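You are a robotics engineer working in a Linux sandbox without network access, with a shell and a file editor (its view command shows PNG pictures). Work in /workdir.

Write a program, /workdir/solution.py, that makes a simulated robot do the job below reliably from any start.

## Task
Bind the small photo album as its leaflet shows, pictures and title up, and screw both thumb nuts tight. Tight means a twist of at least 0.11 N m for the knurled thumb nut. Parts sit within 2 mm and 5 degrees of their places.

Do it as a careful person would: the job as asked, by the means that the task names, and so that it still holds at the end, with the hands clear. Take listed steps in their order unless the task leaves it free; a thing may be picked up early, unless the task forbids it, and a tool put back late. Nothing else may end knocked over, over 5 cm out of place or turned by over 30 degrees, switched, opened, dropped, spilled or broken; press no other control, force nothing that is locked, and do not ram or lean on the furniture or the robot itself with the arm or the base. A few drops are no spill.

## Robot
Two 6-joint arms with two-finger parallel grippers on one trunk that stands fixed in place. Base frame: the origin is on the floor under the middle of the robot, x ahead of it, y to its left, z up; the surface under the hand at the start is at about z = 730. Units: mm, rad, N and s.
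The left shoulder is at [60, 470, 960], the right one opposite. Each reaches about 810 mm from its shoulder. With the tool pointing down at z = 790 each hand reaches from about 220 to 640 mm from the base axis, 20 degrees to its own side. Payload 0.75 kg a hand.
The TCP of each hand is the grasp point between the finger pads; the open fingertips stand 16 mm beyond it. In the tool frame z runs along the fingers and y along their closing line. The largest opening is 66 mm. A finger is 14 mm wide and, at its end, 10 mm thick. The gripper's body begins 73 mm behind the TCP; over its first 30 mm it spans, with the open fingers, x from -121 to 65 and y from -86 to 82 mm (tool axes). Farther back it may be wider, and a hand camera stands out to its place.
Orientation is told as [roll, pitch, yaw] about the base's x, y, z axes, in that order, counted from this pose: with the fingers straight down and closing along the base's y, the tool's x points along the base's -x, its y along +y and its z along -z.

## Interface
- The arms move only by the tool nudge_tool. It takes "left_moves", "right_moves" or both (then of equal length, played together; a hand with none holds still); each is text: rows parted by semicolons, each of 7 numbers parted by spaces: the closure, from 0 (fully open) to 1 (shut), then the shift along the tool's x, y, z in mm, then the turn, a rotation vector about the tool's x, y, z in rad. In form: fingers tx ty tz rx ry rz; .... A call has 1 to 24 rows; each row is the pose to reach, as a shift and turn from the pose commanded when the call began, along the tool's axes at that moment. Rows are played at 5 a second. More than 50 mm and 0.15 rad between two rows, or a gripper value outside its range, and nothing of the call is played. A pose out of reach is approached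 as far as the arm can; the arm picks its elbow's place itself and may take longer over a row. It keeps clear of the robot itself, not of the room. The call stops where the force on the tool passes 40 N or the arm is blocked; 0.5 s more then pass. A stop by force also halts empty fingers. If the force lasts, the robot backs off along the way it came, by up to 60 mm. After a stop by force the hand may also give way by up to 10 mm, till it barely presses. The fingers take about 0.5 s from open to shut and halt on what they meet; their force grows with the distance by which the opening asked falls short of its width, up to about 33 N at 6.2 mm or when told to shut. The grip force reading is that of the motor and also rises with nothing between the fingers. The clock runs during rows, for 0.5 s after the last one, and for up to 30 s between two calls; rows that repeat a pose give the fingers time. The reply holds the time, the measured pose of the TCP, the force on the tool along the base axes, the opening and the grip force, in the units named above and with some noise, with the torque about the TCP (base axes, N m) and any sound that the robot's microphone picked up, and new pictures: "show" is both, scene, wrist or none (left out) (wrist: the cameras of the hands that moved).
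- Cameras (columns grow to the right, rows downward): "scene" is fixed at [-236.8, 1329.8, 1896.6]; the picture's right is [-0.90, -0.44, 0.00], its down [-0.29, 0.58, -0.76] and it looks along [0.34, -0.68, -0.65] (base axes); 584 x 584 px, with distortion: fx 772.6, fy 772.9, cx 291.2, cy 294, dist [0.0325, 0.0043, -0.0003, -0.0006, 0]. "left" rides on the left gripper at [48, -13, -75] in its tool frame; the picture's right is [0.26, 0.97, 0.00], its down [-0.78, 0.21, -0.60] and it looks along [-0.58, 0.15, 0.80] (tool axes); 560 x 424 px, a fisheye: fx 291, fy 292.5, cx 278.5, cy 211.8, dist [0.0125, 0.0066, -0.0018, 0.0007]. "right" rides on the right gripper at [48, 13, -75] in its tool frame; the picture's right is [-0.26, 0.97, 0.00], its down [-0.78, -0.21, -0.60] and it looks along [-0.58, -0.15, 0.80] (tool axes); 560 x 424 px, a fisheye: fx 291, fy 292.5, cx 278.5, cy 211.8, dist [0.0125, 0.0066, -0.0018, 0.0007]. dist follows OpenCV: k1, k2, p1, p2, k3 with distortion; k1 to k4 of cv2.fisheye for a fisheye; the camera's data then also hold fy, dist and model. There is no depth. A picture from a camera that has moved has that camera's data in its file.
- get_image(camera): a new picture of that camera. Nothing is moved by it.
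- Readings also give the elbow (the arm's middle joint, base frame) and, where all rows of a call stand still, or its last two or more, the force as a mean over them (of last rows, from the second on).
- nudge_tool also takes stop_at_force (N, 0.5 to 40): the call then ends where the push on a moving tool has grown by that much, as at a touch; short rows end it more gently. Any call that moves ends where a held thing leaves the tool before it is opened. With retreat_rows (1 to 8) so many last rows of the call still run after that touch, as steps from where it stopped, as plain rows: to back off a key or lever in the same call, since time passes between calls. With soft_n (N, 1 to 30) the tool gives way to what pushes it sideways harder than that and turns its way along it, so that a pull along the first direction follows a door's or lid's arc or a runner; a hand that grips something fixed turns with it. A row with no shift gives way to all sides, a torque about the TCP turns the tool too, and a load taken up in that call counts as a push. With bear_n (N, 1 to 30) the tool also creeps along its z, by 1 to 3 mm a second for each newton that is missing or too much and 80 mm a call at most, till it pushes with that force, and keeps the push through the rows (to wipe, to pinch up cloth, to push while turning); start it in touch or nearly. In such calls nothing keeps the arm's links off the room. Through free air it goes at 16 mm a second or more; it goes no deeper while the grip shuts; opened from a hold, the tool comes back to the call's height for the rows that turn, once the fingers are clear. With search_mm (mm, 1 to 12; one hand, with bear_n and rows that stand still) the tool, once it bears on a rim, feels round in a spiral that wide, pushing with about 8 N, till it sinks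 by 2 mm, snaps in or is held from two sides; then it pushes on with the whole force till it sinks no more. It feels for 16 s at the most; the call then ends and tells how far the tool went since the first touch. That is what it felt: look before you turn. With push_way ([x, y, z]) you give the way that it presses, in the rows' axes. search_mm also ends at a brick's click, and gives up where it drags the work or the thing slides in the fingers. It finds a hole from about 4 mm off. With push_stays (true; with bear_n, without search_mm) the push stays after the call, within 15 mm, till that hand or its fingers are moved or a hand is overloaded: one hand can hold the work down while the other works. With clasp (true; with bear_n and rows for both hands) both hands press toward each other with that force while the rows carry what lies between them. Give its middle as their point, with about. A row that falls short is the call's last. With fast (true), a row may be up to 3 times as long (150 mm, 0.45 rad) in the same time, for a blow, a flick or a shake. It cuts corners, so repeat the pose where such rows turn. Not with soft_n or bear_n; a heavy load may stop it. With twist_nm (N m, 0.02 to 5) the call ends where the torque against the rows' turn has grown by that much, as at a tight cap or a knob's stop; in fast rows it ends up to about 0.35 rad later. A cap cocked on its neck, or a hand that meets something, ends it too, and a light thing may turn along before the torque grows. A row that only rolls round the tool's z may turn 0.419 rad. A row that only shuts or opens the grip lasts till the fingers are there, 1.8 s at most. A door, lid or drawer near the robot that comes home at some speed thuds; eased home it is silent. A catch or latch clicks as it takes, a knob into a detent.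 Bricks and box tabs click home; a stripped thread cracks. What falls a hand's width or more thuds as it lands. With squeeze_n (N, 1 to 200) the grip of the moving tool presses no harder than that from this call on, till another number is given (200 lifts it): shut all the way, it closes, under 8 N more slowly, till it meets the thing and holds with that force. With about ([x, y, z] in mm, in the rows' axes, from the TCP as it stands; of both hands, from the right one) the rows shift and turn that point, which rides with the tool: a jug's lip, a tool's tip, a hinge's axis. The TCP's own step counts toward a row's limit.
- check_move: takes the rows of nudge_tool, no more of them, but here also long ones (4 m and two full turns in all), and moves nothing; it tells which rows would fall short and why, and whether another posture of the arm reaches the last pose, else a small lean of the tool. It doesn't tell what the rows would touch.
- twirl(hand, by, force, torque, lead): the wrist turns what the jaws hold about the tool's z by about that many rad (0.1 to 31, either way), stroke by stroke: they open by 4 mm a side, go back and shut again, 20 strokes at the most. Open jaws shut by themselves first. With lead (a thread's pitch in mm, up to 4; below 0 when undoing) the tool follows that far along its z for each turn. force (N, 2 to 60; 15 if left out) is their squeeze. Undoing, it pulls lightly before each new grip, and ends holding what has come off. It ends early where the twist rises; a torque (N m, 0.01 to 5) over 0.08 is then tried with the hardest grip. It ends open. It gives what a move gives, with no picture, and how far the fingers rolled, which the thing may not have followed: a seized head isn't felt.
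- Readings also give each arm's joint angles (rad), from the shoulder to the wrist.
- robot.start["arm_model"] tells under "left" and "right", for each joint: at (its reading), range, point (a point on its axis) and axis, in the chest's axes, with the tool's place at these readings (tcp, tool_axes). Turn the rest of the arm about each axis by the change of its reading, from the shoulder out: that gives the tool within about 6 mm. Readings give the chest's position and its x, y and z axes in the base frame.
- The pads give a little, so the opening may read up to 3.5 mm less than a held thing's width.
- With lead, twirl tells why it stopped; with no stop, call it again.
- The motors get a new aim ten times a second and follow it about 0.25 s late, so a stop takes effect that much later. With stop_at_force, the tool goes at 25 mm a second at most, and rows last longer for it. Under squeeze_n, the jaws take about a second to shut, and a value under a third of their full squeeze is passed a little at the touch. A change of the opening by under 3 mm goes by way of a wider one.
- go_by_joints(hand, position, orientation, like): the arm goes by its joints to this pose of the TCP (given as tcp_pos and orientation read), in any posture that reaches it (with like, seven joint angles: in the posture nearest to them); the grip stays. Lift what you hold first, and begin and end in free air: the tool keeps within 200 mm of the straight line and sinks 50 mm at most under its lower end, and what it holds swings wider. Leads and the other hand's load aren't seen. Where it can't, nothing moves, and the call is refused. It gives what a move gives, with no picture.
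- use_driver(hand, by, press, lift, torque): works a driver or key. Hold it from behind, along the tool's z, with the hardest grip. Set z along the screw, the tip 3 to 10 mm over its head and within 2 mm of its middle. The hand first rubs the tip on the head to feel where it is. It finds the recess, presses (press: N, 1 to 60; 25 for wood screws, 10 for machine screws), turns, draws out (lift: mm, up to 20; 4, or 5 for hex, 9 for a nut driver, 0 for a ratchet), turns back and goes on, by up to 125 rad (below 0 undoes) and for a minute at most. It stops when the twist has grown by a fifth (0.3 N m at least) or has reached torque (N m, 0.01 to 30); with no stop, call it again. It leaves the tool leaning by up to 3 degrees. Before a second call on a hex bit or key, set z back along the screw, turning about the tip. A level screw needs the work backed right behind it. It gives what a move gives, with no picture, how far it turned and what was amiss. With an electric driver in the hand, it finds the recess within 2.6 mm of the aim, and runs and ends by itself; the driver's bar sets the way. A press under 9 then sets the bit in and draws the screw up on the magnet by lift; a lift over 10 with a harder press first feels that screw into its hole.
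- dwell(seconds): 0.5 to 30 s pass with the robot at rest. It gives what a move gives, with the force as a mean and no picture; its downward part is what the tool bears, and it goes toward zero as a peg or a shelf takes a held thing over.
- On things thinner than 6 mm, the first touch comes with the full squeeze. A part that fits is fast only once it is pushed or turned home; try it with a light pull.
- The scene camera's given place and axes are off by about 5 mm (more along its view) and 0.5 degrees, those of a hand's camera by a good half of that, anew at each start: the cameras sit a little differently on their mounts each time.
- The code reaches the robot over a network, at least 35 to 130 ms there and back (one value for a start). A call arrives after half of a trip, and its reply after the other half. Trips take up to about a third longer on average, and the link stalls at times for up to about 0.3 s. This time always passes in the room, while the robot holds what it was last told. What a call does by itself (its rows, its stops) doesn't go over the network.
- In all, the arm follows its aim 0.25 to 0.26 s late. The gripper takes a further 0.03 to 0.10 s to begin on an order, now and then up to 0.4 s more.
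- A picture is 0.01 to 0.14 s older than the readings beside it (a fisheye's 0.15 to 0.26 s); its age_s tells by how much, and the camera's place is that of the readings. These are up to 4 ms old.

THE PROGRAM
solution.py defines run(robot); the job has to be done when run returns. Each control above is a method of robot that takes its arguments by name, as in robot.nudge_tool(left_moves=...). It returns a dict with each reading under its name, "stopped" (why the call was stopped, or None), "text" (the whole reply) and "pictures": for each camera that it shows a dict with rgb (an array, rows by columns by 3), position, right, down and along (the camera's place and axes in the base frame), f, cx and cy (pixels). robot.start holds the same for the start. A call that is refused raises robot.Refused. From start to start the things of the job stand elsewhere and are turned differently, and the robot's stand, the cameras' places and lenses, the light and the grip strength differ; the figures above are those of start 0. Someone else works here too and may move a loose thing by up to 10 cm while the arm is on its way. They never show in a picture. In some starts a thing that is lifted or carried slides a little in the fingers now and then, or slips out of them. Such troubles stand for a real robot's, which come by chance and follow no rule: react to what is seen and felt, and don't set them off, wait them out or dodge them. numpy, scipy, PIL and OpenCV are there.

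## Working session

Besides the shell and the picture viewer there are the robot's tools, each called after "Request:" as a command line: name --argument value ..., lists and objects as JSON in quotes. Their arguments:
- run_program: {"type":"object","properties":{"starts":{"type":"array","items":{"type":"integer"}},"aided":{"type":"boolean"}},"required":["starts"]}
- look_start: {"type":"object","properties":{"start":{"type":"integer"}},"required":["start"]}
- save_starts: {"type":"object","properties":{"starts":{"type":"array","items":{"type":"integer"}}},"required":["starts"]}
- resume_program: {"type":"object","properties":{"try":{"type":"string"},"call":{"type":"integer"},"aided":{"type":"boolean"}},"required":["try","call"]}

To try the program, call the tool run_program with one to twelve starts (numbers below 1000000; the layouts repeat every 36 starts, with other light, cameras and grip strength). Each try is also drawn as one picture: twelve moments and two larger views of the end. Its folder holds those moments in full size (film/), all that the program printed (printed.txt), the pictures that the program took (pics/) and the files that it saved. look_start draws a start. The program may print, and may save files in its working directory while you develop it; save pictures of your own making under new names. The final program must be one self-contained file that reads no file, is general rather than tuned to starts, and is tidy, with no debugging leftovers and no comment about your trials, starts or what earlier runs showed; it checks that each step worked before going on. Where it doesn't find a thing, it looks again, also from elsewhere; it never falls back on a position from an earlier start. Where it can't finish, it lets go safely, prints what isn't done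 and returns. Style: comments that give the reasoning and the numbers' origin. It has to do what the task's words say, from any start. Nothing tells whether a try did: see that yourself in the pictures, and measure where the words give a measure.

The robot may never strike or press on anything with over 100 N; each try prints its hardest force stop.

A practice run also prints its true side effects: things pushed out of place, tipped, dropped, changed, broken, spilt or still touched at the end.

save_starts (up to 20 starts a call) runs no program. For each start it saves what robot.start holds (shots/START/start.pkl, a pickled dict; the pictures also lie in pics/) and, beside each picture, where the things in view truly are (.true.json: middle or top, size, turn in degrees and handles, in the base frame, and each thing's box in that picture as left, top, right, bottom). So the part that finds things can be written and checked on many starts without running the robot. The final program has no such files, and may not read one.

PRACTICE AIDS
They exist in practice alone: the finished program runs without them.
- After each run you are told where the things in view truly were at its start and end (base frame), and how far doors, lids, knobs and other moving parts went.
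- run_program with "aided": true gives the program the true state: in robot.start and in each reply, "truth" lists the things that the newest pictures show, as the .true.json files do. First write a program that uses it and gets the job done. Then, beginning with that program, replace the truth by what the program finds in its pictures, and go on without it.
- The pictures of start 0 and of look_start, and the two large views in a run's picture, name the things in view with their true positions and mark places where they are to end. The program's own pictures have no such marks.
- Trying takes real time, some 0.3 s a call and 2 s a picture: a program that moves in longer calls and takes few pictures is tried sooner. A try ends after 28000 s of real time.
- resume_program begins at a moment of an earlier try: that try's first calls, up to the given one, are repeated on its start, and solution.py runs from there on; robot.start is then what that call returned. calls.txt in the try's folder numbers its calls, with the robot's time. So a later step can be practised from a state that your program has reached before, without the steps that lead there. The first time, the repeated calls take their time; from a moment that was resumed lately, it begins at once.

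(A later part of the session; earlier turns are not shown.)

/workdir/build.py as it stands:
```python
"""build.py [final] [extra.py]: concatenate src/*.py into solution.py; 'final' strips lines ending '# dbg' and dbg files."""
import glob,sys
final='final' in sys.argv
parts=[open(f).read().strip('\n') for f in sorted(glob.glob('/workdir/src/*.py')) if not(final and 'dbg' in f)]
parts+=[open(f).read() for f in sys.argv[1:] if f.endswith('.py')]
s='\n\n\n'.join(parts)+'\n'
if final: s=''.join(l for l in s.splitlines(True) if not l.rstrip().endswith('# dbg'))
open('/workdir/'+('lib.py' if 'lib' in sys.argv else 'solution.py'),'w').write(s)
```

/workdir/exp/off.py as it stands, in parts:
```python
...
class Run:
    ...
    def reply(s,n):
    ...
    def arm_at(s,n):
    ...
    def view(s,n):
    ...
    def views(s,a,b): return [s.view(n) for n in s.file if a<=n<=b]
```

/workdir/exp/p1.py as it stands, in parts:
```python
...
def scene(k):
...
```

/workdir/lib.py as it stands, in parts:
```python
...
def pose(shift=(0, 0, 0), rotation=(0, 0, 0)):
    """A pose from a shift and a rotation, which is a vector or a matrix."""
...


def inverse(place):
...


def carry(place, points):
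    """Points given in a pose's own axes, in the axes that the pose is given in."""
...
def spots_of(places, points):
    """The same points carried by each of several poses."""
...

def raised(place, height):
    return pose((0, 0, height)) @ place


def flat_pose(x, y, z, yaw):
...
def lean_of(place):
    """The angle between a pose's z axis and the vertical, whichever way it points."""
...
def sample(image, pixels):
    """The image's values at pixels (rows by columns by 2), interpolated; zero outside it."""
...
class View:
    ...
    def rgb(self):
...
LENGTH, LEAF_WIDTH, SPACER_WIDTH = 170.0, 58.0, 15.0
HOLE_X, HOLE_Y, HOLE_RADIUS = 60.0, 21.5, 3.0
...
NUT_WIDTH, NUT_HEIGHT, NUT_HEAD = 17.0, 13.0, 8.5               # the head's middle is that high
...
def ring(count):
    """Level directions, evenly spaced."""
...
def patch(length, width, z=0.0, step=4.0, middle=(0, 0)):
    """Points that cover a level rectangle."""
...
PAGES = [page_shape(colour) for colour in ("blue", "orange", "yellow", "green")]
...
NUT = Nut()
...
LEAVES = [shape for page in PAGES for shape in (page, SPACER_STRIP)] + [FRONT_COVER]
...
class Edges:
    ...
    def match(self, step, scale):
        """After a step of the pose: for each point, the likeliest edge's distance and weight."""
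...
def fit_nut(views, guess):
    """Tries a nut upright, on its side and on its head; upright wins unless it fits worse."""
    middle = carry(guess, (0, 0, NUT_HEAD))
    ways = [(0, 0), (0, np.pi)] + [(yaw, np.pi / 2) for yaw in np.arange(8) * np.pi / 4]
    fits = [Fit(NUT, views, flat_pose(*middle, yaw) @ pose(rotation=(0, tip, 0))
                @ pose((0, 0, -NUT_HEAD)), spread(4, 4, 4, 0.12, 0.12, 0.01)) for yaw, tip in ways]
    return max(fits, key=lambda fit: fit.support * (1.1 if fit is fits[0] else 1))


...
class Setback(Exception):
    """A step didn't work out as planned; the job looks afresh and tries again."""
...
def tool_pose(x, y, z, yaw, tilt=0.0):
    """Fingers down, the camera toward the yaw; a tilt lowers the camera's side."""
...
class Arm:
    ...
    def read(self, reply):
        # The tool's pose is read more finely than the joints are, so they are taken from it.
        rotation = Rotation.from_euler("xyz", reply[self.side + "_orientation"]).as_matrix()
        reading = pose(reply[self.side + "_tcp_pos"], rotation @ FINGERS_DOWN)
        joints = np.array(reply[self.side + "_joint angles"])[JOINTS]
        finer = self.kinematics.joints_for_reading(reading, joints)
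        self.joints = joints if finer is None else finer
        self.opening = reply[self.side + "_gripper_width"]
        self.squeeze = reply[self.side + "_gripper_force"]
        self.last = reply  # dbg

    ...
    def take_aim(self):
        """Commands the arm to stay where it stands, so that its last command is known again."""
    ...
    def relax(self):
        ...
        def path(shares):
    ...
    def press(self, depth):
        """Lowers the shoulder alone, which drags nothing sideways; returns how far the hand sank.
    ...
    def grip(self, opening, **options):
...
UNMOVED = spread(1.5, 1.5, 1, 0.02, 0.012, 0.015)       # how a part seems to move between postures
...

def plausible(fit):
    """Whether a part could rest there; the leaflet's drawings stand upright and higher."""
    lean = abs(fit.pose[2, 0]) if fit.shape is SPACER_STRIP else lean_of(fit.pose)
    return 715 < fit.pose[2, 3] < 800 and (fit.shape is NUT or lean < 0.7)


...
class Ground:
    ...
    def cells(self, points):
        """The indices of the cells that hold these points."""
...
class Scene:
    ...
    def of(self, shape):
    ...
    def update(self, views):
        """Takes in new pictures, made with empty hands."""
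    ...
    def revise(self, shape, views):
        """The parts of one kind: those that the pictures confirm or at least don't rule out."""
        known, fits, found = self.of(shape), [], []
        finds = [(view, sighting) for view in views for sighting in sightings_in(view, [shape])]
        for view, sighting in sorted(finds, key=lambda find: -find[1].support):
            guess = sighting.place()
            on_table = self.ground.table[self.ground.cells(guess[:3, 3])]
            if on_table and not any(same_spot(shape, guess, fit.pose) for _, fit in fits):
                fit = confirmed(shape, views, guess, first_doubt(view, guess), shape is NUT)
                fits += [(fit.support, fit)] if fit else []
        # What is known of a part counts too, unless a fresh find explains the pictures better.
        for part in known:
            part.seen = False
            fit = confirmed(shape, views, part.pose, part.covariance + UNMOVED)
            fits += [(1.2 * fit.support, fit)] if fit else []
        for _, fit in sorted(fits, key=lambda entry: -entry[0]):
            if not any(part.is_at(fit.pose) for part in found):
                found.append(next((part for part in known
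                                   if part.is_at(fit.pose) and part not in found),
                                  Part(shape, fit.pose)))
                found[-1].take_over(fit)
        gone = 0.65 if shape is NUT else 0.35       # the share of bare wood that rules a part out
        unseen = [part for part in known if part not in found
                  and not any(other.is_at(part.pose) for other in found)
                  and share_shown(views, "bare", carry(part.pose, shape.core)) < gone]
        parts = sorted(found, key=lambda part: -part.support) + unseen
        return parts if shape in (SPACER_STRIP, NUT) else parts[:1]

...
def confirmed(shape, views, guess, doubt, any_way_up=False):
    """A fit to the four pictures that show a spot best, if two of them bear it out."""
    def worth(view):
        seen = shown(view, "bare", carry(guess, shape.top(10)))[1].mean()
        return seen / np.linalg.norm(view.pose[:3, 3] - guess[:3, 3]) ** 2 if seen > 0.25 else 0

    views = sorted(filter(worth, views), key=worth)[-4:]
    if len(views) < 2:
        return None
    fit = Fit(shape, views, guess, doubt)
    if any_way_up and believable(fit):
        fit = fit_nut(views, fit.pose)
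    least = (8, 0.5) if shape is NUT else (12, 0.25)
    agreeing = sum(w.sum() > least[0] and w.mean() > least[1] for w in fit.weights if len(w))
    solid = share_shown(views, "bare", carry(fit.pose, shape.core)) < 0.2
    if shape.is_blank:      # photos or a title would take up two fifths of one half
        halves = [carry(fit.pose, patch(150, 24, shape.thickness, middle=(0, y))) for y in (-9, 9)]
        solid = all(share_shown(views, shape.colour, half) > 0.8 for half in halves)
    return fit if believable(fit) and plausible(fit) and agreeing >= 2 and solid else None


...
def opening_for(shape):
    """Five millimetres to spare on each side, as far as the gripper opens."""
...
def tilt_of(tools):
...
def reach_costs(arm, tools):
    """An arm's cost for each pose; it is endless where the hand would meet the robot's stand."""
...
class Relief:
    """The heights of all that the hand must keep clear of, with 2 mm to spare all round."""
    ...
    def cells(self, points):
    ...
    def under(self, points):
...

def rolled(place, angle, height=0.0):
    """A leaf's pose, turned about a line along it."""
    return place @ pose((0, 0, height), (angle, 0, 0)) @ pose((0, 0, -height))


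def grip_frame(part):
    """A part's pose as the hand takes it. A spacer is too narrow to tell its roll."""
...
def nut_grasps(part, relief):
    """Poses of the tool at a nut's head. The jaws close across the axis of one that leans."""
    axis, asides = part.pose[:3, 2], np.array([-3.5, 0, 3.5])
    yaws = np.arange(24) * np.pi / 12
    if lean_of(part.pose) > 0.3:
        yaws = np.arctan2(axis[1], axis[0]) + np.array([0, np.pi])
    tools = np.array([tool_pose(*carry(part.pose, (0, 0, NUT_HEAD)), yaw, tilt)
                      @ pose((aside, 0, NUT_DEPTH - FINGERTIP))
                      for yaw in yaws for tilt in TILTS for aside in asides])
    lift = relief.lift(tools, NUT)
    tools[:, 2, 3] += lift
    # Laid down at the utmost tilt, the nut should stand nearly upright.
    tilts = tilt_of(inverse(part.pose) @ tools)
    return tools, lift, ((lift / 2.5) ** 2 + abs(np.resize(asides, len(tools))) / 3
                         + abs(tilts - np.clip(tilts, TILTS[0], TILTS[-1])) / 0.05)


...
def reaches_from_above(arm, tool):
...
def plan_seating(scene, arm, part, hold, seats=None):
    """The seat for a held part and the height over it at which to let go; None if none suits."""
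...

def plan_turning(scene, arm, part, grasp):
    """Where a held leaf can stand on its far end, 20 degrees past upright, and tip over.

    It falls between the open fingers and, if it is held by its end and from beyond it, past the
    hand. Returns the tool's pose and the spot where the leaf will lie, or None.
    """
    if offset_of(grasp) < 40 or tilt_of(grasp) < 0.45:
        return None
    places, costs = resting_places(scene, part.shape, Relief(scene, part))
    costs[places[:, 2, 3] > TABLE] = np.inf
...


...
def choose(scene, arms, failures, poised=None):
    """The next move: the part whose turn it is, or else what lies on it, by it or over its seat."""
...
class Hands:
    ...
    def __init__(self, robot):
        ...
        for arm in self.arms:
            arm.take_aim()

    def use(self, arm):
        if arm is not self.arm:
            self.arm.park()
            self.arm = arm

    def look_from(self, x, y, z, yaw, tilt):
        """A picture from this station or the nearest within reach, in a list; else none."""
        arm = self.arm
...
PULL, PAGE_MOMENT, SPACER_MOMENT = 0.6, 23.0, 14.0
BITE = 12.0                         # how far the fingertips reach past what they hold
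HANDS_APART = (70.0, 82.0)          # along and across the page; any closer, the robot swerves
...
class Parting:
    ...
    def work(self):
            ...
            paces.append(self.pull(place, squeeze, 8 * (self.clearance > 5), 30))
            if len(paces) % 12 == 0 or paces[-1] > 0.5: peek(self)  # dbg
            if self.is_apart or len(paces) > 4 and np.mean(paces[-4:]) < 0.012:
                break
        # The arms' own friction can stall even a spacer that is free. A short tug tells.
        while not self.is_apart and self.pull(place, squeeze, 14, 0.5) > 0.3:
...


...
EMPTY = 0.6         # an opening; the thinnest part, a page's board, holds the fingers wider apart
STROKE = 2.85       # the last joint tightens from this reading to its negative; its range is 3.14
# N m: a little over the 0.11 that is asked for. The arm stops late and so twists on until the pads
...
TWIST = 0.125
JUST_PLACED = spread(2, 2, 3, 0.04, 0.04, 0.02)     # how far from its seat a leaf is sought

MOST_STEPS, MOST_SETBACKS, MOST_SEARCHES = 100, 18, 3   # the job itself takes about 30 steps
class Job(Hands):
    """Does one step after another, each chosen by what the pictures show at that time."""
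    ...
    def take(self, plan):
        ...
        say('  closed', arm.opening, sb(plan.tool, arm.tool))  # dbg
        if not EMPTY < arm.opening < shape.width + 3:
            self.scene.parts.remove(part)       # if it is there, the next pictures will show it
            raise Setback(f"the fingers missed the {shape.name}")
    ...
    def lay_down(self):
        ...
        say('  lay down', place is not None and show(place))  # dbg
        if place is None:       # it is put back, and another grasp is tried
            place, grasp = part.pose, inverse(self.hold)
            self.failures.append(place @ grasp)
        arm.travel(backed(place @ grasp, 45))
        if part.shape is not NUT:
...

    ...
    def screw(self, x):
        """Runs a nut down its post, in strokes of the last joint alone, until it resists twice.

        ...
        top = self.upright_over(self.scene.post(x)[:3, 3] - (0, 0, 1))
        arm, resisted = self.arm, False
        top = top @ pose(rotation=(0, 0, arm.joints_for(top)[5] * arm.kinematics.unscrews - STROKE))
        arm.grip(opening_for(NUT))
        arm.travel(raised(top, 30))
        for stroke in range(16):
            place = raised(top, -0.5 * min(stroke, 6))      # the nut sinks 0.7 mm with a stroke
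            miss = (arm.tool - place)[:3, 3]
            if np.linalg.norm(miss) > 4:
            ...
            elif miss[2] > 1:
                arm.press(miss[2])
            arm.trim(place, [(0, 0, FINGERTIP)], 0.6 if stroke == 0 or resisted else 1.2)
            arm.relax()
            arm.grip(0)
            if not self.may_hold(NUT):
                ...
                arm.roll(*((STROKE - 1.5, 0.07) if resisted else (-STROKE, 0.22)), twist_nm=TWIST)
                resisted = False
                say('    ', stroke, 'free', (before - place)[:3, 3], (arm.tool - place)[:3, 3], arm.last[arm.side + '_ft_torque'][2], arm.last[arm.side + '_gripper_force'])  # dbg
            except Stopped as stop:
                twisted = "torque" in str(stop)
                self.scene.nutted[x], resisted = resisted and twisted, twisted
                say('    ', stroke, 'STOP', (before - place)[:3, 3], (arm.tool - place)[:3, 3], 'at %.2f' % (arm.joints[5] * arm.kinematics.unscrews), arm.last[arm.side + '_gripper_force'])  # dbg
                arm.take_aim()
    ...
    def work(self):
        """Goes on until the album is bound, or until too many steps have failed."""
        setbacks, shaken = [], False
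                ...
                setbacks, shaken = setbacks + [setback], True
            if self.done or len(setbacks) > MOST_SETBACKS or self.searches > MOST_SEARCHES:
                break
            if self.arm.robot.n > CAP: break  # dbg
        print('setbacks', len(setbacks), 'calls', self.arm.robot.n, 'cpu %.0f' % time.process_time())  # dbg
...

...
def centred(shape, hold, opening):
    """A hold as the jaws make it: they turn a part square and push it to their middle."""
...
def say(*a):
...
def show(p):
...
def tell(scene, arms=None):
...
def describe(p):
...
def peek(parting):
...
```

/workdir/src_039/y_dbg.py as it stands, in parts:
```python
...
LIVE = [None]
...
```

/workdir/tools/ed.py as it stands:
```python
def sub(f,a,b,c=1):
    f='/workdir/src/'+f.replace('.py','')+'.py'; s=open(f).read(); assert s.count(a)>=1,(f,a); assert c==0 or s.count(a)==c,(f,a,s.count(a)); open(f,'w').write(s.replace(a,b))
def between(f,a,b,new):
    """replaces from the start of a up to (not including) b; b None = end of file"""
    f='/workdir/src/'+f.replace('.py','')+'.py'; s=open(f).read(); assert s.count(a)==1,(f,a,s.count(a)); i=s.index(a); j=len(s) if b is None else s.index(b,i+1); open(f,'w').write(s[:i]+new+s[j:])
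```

```bash
cd /workdir && PYTHONPATH=tools python - <<'EOF'
from ed import *
# ---- nuts: turn count
sub('k_job','''JUST_PLACED =''','''RUN_DOWN = 36.0     # rad: a little under the six turns that take a nut 5 mm down to the cover
JUST_PLACED =''')
sub('k_job','''        arm, resisted = self.arm, False
''','''        arm, turned, resisted, lift = self.arm, 0.0, 0, 0
''')
sub('k_job','''        for stroke in range(16):
            place = raised(top, -0.5 * min(stroke, 6))      # the nut sinks 0.7 mm with a stroke
''','''        for stroke in range(20):
            place = raised(top, lift - 0.5 * min(stroke, 6))    # the nut sinks 0.7 mm with a stroke
''')
sub('k_job','''                arm.press(miss[2])
''','''                arm.press(miss[2])
            if (too_low := (place - arm.tool)[2, 3]) > (0.5 if lift else 3):
                arm.press(-too_low)
''')
sub('k_job','''                resisted = False
                say(''','''                resisted = 0
                say(''')
sub('k_job','''                twisted = "torque" in str(stop)
                self.scene.nutted[x], resisted = resisted and twisted, twisted
''','''                resisted = resisted + 1 if "torque" in str(stop) else 0
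''')
sub('k_job','''                arm.take_aim()
            arm.relax()
            arm.grip(opening_for(NUT))
''','''                arm.take_aim()
            # Resistance that comes too soon may be that of the fingertips on the cover.
            turned += STROKE - arm.joints[5] * arm.kinematics.unscrews
            too_soon = resisted > 0 and turned < RUN_DOWN
            lift = min(2, lift + too_soon)
            self.scene.nutted[x] = resisted >= (4 if too_soon else 2)
            arm.relax()
            arm.grip(opening_for(NUT))
''')
# ---- nuts: askew grip, hole upward, fallen over
sub('k_job','''        if not EMPTY < arm.opening < shape.width + 3:
''','''        # A nut that isn't gripped across its round head lies otherwise than it seemed to.
        least, most = (NUT_WIDTH - 2.5, NUT_WIDTH + 0.7) if shape is NUT else (EMPTY, shape.width + 3)
        if not least < arm.opening < most:
''')
sub('k_job','''        least, most = (NUT_WIDTH - 2.5, NUT_WIDTH + 0.7) if shape is NUT else (EMPTY, shape.width + 3)
''','''        least, most = NUT_OPENINGS if shape is NUT else (EMPTY, shape.width + 3)
''')
sub('k_job','''STROKE = 2.85''','''NUT_OPENINGS = NUT_WIDTH - 2.5, NUT_WIDTH + 0.7      # the pads give by up to a millimetre on it
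STROKE = 2.85''')
sub('e_fitting','''    """Tries a nut upright, on its side and on its head; upright wins unless it fits worse."""''','''    """Tries a nut standing and on its side; standing wins unless it fits clearly worse."""''')
sub('e_fitting','''    ways = [(0, 0), (0, np.pi)] + [(yaw''','''    ways = [(0, 0)] + [(yaw''')
sub('h_scene','''def plausible(fit):''','''def shows_hole(view, place):
    """Whether a standing nut has its dark hole upward, which its outline hardly tells."""
    top = carry(place, (0, 0, NUT_HEIGHT / 2)) + (0, 0, NUT_HEIGHT / 2)
    pixels = view.pixels(top + np.array([ring(8), 4.2 * ring(8)]))      # the hole is 5 mm wide
    middle, around = np.median(sample(np.float32(view.rgb[..., 0]), pixels), axis=1)
    return sample(view.clear, pixels).all() and middle < 0.55 * around


def plausible(fit):''')
sub('h_scene','''    least = (8, 0.5) if shape is NUT''','''    if shape is NUT and abs(fit.pose[2, 2]) > 0.9:
        if (sum(shows_hole(view, fit.pose) for view in views) >= 2) != (fit.pose[2, 2] < 0):
            fit.pose = rolled(fit.pose, np.pi, NUT_HEAD)
    least = (8, 0.5) if shape is NUT''')
sub('h_scene','''            fit = confirmed(shape, views, part.pose, part.covariance + UNMOVED)
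''','''            may_have_fallen = shape is NUT and part.laid and not part.views
            fit = confirmed(shape, views, part.pose, part.covariance + UNMOVED, may_have_fallen)
''')
sub('i_planning','''def rolled(place, angle, height=0.0):
    """A leaf's pose, turned about a line along it."""
    return place @ pose((0, 0, height), (angle, 0, 0)) @ pose((0, 0, -height))


''','')
sub('a_geometry','''def raised(''','''def rolled(place, angle, height=0.0):
    """A pose turned about a line that runs along its x, at a height."""
    return place @ pose((0, 0, height), (angle, 0, 0)) @ pose((0, 0, -height))


def raised(''')
sub('i_planning','''    if lean_of(part.pose) > 0.3:
''','''    if 0.3 < lean_of(part.pose) < np.pi - 0.3:
''')
# ---- last resort for laying down
sub('i_planning','''def plan_turning(''','''def plan_heaping(scene, arm, part, grasp):
    """A last resort: the evenest place within reach, on top of whatever lies around the jig."""
    shape, ground, relief = part.shape, scene.ground, Relief(scene, part)
    places = np.array([flat_pose(*scene.jig[:2, 3] + shift, 0, yaw)
                       for shift in itertools.product(range(-120, 241, 20), range(-240, 241, 20))
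                       for yaw in np.arange(12) * np.pi / 6])
    around = spots_of(places, patch(shape.length + 20, shape.width + 20, step=12))
    heights, from_jig = relief.under(around), abs(carry(inverse(scene.jig), around)[..., :2])
    places[:, 2, 3] = heights.max(1)
    clear = (from_jig > (LENGTH / 2, LEAF_WIDTH / 2)).any(2) & (ground.table[ground.cells(around)] > 0)
    lifts = relief.lift(places @ grasp, shape)
    costs = heights.max(1) - heights.mean(1) + lifts + reach_costs(arm, places @ grasp)
    costs[~clear.all(1)] = np.inf
    for i in np.argsort(costs)[:min(1000, np.isfinite(costs).sum())]:
        if reaches_from_above(arm, raised(places[i], lifts[i]) @ grasp):
            return raised(places[i], lifts[i])
    raise Setback(f"there is no room to lay the {shape.name} down")


def plan_turning(''')
sub('i_planning','''    clear = (from_jig > (LENGTH / 2, LEAF_WIDTH / 2)).any(2) & (ground.table[ground.cells(around)] > 0)
''','''    on_table = ground.table[ground.cells(around)] > 0
    clear = on_table & (from_jig > (LENGTH / 2, LEAF_WIDTH / 2)).any(2)
''')
sub('k_job','''        if place is None:       # it is put back, and another grasp is tried
            place, grasp = part.pose, inverse(self.hold)
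            self.failures.append(place @ grasp)
''','''        if place is None and reaches_from_above(arm, part.pose @ inverse(self.hold)):
            place, grasp = part.pose, inverse(self.hold)    # it is put back, for another grasp
            self.failures.append(place @ grasp)
        elif place is None:
            place = plan_heaping(self.scene, arm, part, grasp)
''')
# ---- patience
sub('g_arm','''        self.squeeze = reply[self.side + "_gripper_force"]
''','''        self.squeeze, self.time = reply[self.side + "_gripper_force"], reply["time"]
''')
sub('jj_parting','''BITE = 12.0 ''','''PATIENCE = 4000.0                   # s, after which a setback ends the job; it takes about 1600
BITE = 12.0 ''')
sub('jj_parting','''            if len(paces) % 12 == 0 or paces[-1] > 0.5: peek(self)  # dbg
''','''            if len(paces) % 12 == 0 or paces[-1] > 0.5: peek(self)  # dbg
            if holder.time > PATIENCE and not self.is_apart:
                raise Setback("a spacer stays stuck in a page")
''')
sub('k_job','''            if self.done or len(setbacks) > MOST_SETBACKS or self.searches > MOST_SEARCHES:
                break
''','''            if (self.done or len(setbacks) > MOST_SETBACKS or self.searches > MOST_SEARCHES
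                    or shaken and self.arm.time > PATIENCE):
                break
''')
sub('k_job','''"""Goes on until the album is bound, or until too many steps have failed."""''','''"""Goes on until the album is bound, or until too much has gone wrong."""''')
EOF
python build.py lib && grep -n "def lean_of" -A3 lib.py && grep -n "def carry" -A4 lib.py && grep -n "def sample" -A6 lib.py && grep -n "def pixels" -A14 lib.py && cat > exp/t9.py <<'EOF'
import sys,re,time; sys.path.insert(0,'/workdir/exp')
from off import *
R=Run('038_start449'); sc=R.scene; sc.update(R.views(0,54)); print('time',R.start['time'],R.C[500][3]['time'])
print([ (p.pose[2,2].round(2)) for p in sc.of(NUT)])
pics=sorted(R.file)
sc.stacked=list(LEAVES)
for n in (692,1061,1250):
    sc.parts=[]; V=[R.view(k) for k in [k for k in pics if k<=n][-2:]]
    for _ in range(2): sc.update(V); tell(sc)
    P=choose(sc,R.arms,[]); print(describe(P))
    if n>1000:
        hold=centred(NUT,inverse(P.tool)@P.part.pose,16.5); print(plan_seating(sc,P.arm,P.part,hold), np.degrees(tilt_of(inverse(hold))))
R=Run('038_start453'); sc=R.scene; sc.update(R.views(0,54)); part=sc.of(PAGES[1])[0]
for arm in R.arms:
  for g in (tool_pose(-24,0,5,0,0),tool_pose(-24,0,5,np.pi,0)):
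    t=time.time(); print(show(plan_heaping(sc,arm,part,g)),time.time()-t)
EOF
cd exp && timeout 250 python t9.py 2>&1 | cut -c1-200 | tail -24
```

```text
84:def lean_of(place):
85-    """The angle between a pose's z axis and the vertical, whichever way it points."""
86-    return np.arccos(min(1.0, abs(place[2, 2])))
87-
46:def carry(place, points):
47-    """Points given in a pose's own axes, in the axes that the pose is given in."""
48-    return np.asarray(points, float) @ place[:3, :3].T + place[:3, 3]
49-
50-
276:def sample(image, pixels):
277-    """The image's values at pixels (rows by columns by 2), interpolated; zero outside it."""
278-    return cv2.remap(image, pixels.astype(np.float32), None, cv2.INTER_LINEAR)
279-
280-
281-def chroma_of(rgb):
282-    logs = np.log(rgb + 4)
317:    def pixels(self, points):
318-        return self.lens(carry(inverse(self.pose), points))
319-
320-    def clear_of_hand(self):
321-        """1 where the picture shows the room, 0 at the fingers and the lens's dark corners."""
322-        height, width = self.picture.shape[:2]
323-        clear = np.zeros((height, width), np.uint8)
324-        cv2.circle(clear, (width // 2, height // 2), 305, 1, -1)
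325-        clear[:2] = clear[-45:] = clear[:, :2] = clear[:, -2:] = 0
326-        from_tool = inverse(self.kinematics.mount())
327-        for side in (1, -1):
328-            near, up_near, far, up_far = finger_outline(self.opening, side)
329-            inner = side * self.opening / 2
330-            blade = [corner + up * rise for rise in (0, 15, 30, 45, 60, 80)
331-                     for corner, up in ((near, up_near), (far, up_far))]
time 0.0 1021.8
[np.float64(0.98)]
  scene: thu [227, -45, 732, -2, 3, 0] n60 | rests [[450, 100, 90], [282, 380, 8]]
  scene: thu [227, -45, 732, -3, 4, 0] n60 | rests [[450, 100, 90], [282, 380, 8]]
Grasp thumb nut left cost 0.1 at [226.6 -44.8 731.8  -2.8   3.6  -0.1] n60 off -0 tilt 10 ask -1 lift 0.0 direct
  scene: thu [375, 171, 749, 180, 1, 0] n54 | rests [[452, 96, 90], [282, 380, 8]]
  scene: thu [375, 171, 749, 180, 2, 0] n53 | rests [[452, 96, 90], [282, 380, 8]]
Grasp thumb nut left cost 39.5 at [374.8 171.4 748.7 179.7   1.5  -0. ] n53 off -2 tilt -30 ask -1 lift 0.0 
None 151.1439573973374
  scene: thu [379, 217, 746, -179, -1, 0] n51 | rests [[450, 96, 90], [282, 380, 8]]
  scene: thu [379, 217, 746, -179, -1, 0] n51 | rests [[450, 96, 90], [282, 380, 8]]
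Grasp thumb nut left cost 39.0 at [ 378.8  216.6  745.6 -179.    -0.7   -0. ] n51 off -3 tilt -30 ask 1 lift 1.2 
None 149.09776990826546
[451.7  36.4 750.9   0.   -0.  -90. ] 0.48940062522888184
[451.7  36.4 750.9   0.   -0.  -90. ] 0.3931138515472412
[ 491.7 -123.6  741.     0.    -0.     0. ] 0.35106587409973145
[ 491.7 -123.6  741.     0.    -0.     0. ] 0.40070247650146484
```

```bash
cd /workdir && grep -n "def dwell\|def spy\|def say\|def peek" -A5 src/y_dbg.py | head -40; cat > exp/t10.py <<'EOF'
import sys,re,time; sys.path.insert(0,'/workdir/exp')
from off import *
R=Run('038_start457'); 
n0=[int(re.match(r'\[(\d+)',l)[1]) for l in open(R.d+'/say.txt') if 'DONE thumb' in l][0]
class Play:
    Refused=RuntimeError; start=R.start; offline=True
    def __init__(s): s.n=n0
    def nudge_tool(s,**a):
        s.n+=1; return R.C[s.n][3]
    go_by_joints=nudge_tool
P=Play(); lib.LIVE[0]=P; lib.spy=lambda *a:None
J=Job.__new__(Job); J.arms=R.arms; J.scene=R.scene; J.scene.stacked=list(LEAVES); J.scene.nutted={HOLE_X:False}
J.arm=R.arm_at(n0); J.arm.aim=J.arm.neutral
for a in R.arms: a.robot=P
print([c[1] for c in R.C[n0:n0+12]])
try: J.screw(HOLE_X)
except Setback as e: print('setback',e)
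print(J.scene.nutted,P.n)
EOF
cd exp; timeout 100 python t10.py 2>&1 | grep -v trim | cut -c1-170 | tail -22; grep -A22 "DONE thumb" ../runs/038_start457/say.txt | grep "free\|STOP" | head -9 | cut -c1-120
```

```text
6:def say(*a):
7-    if LIVE[0] is None or LIVE[0].__dict__.get('offline'):
8-        print(*a)
9-    else:
10-        with open('say.txt', 'a') as f:
11-            print('[%d %.0fs]' % (LIVE[0].n, time.process_time()), *a, file=f)
--
17:def spy(arm, stroke):
18-    if 'truth' in arm.robot.start and stroke > 4:
19-        r = arm.play([arm.aim] * 2, show='wrist')
20-        say('      spy', [(t['centre'], t['yaw']) for t in r['truth'] if 'nut' in t['name'] and t['centre'][2] > 770])
21-
22-
--
137:def peek(parting):
138-    a, b = parting.holder, parting.helper
139-    r = command({a: [a.aim] * 2, b: [b.aim] * 2}, show='wrist')
140-    LOG.append(dict(n=LIVE[0].n, hold=parting.hold, grip=parting.grip, wedge=parting.spacer, holder=a.side))
141-    pickle.dump(LOG, open('log.pkl', 'wb'))
142-    say('        truth', [(t['name'][:8], t['centre'], t['yaw'], t['tilt']) for t in r.get('truth', []) if t['centre'][2] > 800 and t['centre'][0] < 650])
['nudge_tool', 'nudge_tool', 'nudge_tool', 'nudge_tool', 'nudge_tool', 'nudge_tool', 'nudge_tool', 'nudge_tool', 'nudge_tool', 'nudge_tool', 'nudge_tool', 'nudge_tool']
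{60.0: True} 825
[741 147s]      0 free [-0.27  0.48 -0.35] [-0.07  0.89 -1.05] 0.03 33.0
[753 147s]      1 free [ 0.   -0.03  0.21] [ 0.11  0.27 -0.69] 0.07 32.6
[763 147s]      2 free [0.11 1.27 0.33] [ 0.11  1.38 -0.67] 0.02 33.4
[774 147s]      3 free [-0.72  0.18  0.81] [ 0.2   0.01 -0.27] 0.01 32.8
[784 147s]      4 free [-0.41  0.7   1.13] [ 0.2   0.41 -0.16] 0.05 32.1
[795 148s]      5 free [-0.31  0.8   1.33] [0.19 1.01 0.24] 0.02 33.2
[806 148s]      6 STOP [-0.1   1.11 -0.76] [-0.3   1.22 -1.66] at -1.28 33.3
[821 148s]      7 STOP [ 0.18  0.39 -0.59] [ 0.18  0.49 -0.99] at 2.79 33.2
[906 157s]      0 free [ 0.47  0.18 -0.39] [ 0.39 -0.32 -1.76] -0.02 32.8
```

```bash
cd /workdir && grep -n "lean_of(part.pose)" src/*.py && grep -n -A8 "^def lean_of" src/*.py
```

```text
src/i_planning.py:101:    if 0.3 < lean_of(part.pose) < np.pi - 0.3:
src/a_geometry.py:84:def lean_of(place):
src/a_geometry.py-85-    """The angle between a pose's z axis and the vertical, whichever way it points."""
src/a_geometry.py-86-    return np.arccos(min(1.0, abs(place[2, 2])))
src/a_geometry.py-87-
src/a_geometry.py-88-
src/a_geometry.py-89-def spread(*sigmas):
src/a_geometry.py-90-    """A covariance from standard deviations."""
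src/a_geometry.py-91-    return np.diag(np.square(np.array(sigmas, float)))
src/a_geometry.py-92-
```

```bash
cd /workdir && sed -i 's/if 0.3 < lean_of(part.pose) < np.pi - 0.3:/if lean_of(part.pose) > 0.3:/' src/i_planning.py && sed -n 88,135p src/i_planning.py && python build.py final && wc -l solution.py && awk 'length>100{print FNR}' solution.py; grep -n "dbg\|say(\|tell(\|spy(\|peek(\|record(" solution.py; python tools/unused.py; python -c "import solution; print('ok')"; python -m pyflakes solution.py 2>&1 | head; grep -n "open(\|pickle\|truth\|np.save\|imwrite" solution.py
```

```text
    tools[:, :3, 3] -= frames[:, :3, 2] * (higher_tip + GRIP_DEPTH)[:, None]
    lift = relief.lift(tools, shape)
    tools[:, :3, 3] += frames[:, :3, 2] * lift[:, None]
    # Under 1.5 mm of bite a grasp grows doubtful; on a page the photos' edge may still catch.
    lacking = np.maximum(0, lift - GRIP_DEPTH - (shape.thickness - 1.5))
    return tools, lift, (0.15 * lift + (0.4 if shape.is_page else 2.0) * lacking ** 1.5
                         + 0.12 * np.minimum(relief.lift(tools, shape, wide=True), 5))


def nut_grasps(part, relief):
    """Poses of the tool at a nut's head. The jaws close across the axis of one that leans."""
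    axis, asides = part.pose[:3, 2], np.array([-3.5, 0, 3.5])
    yaws = np.arange(24) * np.pi / 12
    if lean_of(part.pose) > 0.3:
        yaws = np.arctan2(axis[1], axis[0]) + np.array([0, np.pi])
    tools = np.array([tool_pose(*carry(part.pose, (0, 0, NUT_HEAD)), yaw, tilt)
                      @ pose((aside, 0, NUT_DEPTH - FINGERTIP))
                      for yaw in yaws for tilt in TILTS for aside in asides])
    lift = relief.lift(tools, NUT)
    tools[:, 2, 3] += lift
    # Laid down at the utmost tilt, the nut should stand nearly upright.
    tilts = tilt_of(inverse(part.pose) @ tools)
    return tools, lift, ((lift / 2.5) ** 2 + abs(np.resize(asides, len(tools))) / 3
                         + abs(tilts - np.clip(tilts, TILTS[0], TILTS[-1])) / 0.05)


def seating_costs(arm, shape, grasps, seats, relief, leeway=1.0):
    """What it costs to bring a part to each seat (rows) with each grasp (in the part's axes).

    Also returns how far above its seat it must be let go, which is little for a leaf: one that
    falls down the posts tends to wedge. A spacer is let go over the photos beside it.
    """
    tools = (np.array(seats)[:, None] @ grasps).reshape(-1, 4, 4)
    lift = relief.lift(tools, shape)
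    tilt = tilt_of(tools)
    limit = {SPACER_STRIP: 3.0, NUT: -3.5}.get(shape, 0.0) + 4 * leeway
    possible = ((lift < limit) & (abs(tools[:, 2, 1]) < 0.09 * leeway)
                & (abs(tilt - 0.1) < 0.45 + 0.1 * leeway))
    costs = np.where(possible, reach_costs(arm, tools) + (tilt / 0.38) ** 2, np.inf)
    return costs.reshape(len(seats), -1), lift.reshape(len(seats), -1)


def offset_of(grasps):
    """How far from a leaf's middle the fingertips are, toward the camera's end."""
    return spots_of(grasps, [(0, 0, FINGERTIP)])[..., 0, 0] * -np.sign(grasps[..., 1, 1])


def offset_costs(shape, grasps):
2893 solution.py
never used: ['_', 'run']
attrs never read: []
undefined: []
stations {'scene'}
ok
python3.13: No module named pyflakes
94:def leading(truths):
96:    return np.cumprod(truths).sum()
```

```bash
cd /workdir && diff -r src_039 src | head -400
```

```text
diff -r src_039/a_geometry.py src/a_geometry.py
66a67,71
> def rolled(place, angle, height=0.0):
>     """A pose turned about a line that runs along its x, at a height."""
>     return place @ pose((0, 0, height), (angle, 0, 0)) @ pose((0, 0, -height))
> 
> 
diff -r src_039/e_fitting.py src/e_fitting.py
232c232
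<     """Tries a nut upright, on its side and on its head; upright wins unless it fits worse."""
---
>     """Tries a nut standing and on its side; standing wins unless it fits clearly worse."""
234c234
<     ways = [(0, 0), (0, np.pi)] + [(yaw, np.pi / 2) for yaw in np.arange(8) * np.pi / 4]
---
>     ways = [(0, 0)] + [(yaw, np.pi / 2) for yaw in np.arange(8) * np.pi / 4]
diff -r src_039/g_arm.py src/g_arm.py
76c76
<         self.squeeze = reply[self.side + "_gripper_force"]
---
>         self.squeeze, self.time = reply[self.side + "_gripper_force"], reply["time"]
diff -r src_039/h_scene.py src/h_scene.py
17a18,25
> def shows_hole(view, place):
>     """Whether a standing nut has its dark hole upward, which its outline hardly tells."""
>     top = carry(place, (0, 0, NUT_HEIGHT / 2)) + (0, 0, NUT_HEIGHT / 2)
>     pixels = view.pixels(top + np.array([ring(8), 4.2 * ring(8)]))      # the hole is 5 mm wide
>     middle, around = np.median(sample(np.float32(view.rgb[..., 0]), pixels), axis=1)
>     return sample(view.clear, pixels).all() and middle < 0.55 * around
> 
> 
331c339,340
<             fit = confirmed(shape, views, part.pose, part.covariance + UNMOVED)
---
>             may_have_fallen = shape is NUT and part.laid and not part.views
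>             fit = confirmed(shape, views, part.pose, part.covariance + UNMOVED, may_have_fallen)
376a386,388
>     if shape is NUT and abs(fit.pose[2, 2]) > 0.9:
>         if (sum(shows_hole(view, fit.pose) for view in views) >= 2) != (fit.pose[2, 2] < 0):
>             fit.pose = rolled(fit.pose, np.pi, NUT_HEAD)
diff -r src_039/i_planning.py src/i_planning.py
71,75d70
< def rolled(place, angle, height=0.0):
<     """A leaf's pose, turned about a line along it."""
<     return place @ pose((0, 0, height), (angle, 0, 0)) @ pose((0, 0, -height))
< 
< 
393a389,408
> 
> 
> def plan_heaping(scene, arm, part, grasp):
>     """A last resort: the evenest place within reach, on top of whatever lies around the jig."""
>     shape, ground, relief = part.shape, scene.ground, Relief(scene, part)
>     places = np.array([flat_pose(*scene.jig[:2, 3] + shift, 0, yaw)
>                        for shift in itertools.product(range(-120, 241, 20), range(-240, 241, 20))
>                        for yaw in np.arange(12) * np.pi / 6])
>     around = spots_of(places, patch(shape.length + 20, shape.width + 20, step=12))
>     heights, from_jig = relief.under(around), abs(carry(inverse(scene.jig), around)[..., :2])
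>     places[:, 2, 3] = heights.max(1)
>     on_table = ground.table[ground.cells(around)] > 0
>     clear = on_table & (from_jig > (LENGTH / 2, LEAF_WIDTH / 2)).any(2)
>     lifts = relief.lift(places @ grasp, shape)
>     costs = heights.max(1) - heights.mean(1) + lifts + reach_costs(arm, places @ grasp)
>     costs[~clear.all(1)] = np.inf
>     for i in np.argsort(costs)[:min(1000, np.isfinite(costs).sum())]:
>         if reaches_from_above(arm, raised(places[i], lifts[i]) @ grasp):
>             return raised(places[i], lifts[i])
>     raise Setback(f"there is no room to lay the {shape.name} down")
diff -r src_039/jj_parting.py src/jj_parting.py
8a9
> PATIENCE = 4000.0                   # s, after which a setback ends the job; it takes about 1600
227a229,230
>             if holder.time > PATIENCE and not self.is_apart:
>                 raise Setback("a spacer stays stuck in a page")
diff -r src_039/k_job.py src/k_job.py
5a6
> NUT_OPENINGS = NUT_WIDTH - 2.5, NUT_WIDTH + 0.7      # the pads give by up to a millimetre on it
9a11
> RUN_DOWN = 36.0     # rad: a little under the six turns that take a nut 5 mm down to the cover
114c116,118
<         if not EMPTY < arm.opening < shape.width + 3:
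---
>         # A nut that isn't gripped across its round head lies otherwise than it seemed to.
>         least, most = NUT_OPENINGS if shape is NUT else (EMPTY, shape.width + 3)
>         if not least < arm.opening < most:
321,322c325,326
<         if place is None:       # it is put back, and another grasp is tried
<             place, grasp = part.pose, inverse(self.hold)
---
>         if place is None and reaches_from_above(arm, part.pose @ inverse(self.hold)):
>             place, grasp = part.pose, inverse(self.hold)    # it is put back, for another grasp
323a328,329
>         elif place is None:
>             place = plan_heaping(self.scene, arm, part, grasp)
442c448
<         arm, resisted = self.arm, False
---
>         arm, turned, resisted, lift = self.arm, 0.0, 0, 0
446,447c452,453
<         for stroke in range(16):
<             place = raised(top, -0.5 * min(stroke, 6))      # the nut sinks 0.7 mm with a stroke
---
>         for stroke in range(20):
>             place = raised(top, lift - 0.5 * min(stroke, 6))    # the nut sinks 0.7 mm with a stroke
453a460,461
>             if (too_low := (place - arm.tool)[2, 3]) > (0.5 if lift else 3):
>                 arm.press(-too_low)
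465c473
<                 resisted = False
---
>                 resisted = 0
468,469c476
<                 twisted = "torque" in str(stop)
<                 self.scene.nutted[x], resisted = resisted and twisted, twisted
---
>                 resisted = resisted + 1 if "torque" in str(stop) else 0
471a479,483
>             # Resistance that comes too soon may be that of the fingertips on the cover.
>             turned += STROKE - arm.joints[5] * arm.kinematics.unscrews
>             too_soon = resisted > 0 and turned < RUN_DOWN
>             lift = min(2, lift + too_soon)
>             self.scene.nutted[x] = resisted >= (4 if too_soon else 2)
510c522
<         """Goes on until the album is bound, or until too many steps have failed."""
---
>         """Goes on until the album is bound, or until too much has gone wrong."""
521c533,534
<             if self.done or len(setbacks) > MOST_SETBACKS or self.searches > MOST_SEARCHES:
---
>             if (self.done or len(setbacks) > MOST_SETBACKS or self.searches > MOST_SEARCHES
>                     or shaken and self.arm.time > PATIENCE):
```

```bash
cd /workdir && cp solution.py solution_final_a.py && rm -rf src_040 && cp -r src src_040 && python -c "
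import random
s=random.SystemRandom().sample(range(1000,100000),12); print(s,[x%36 for x in s])"
```

```text
[23643, 88580, 34018, 99814, 14013, 62453, 87217, 91951, 37646, 95847, 52390, 95413] [27, 20, 34, 22, 9, 29, 25, 7, 26, 15, 10, 13]
```

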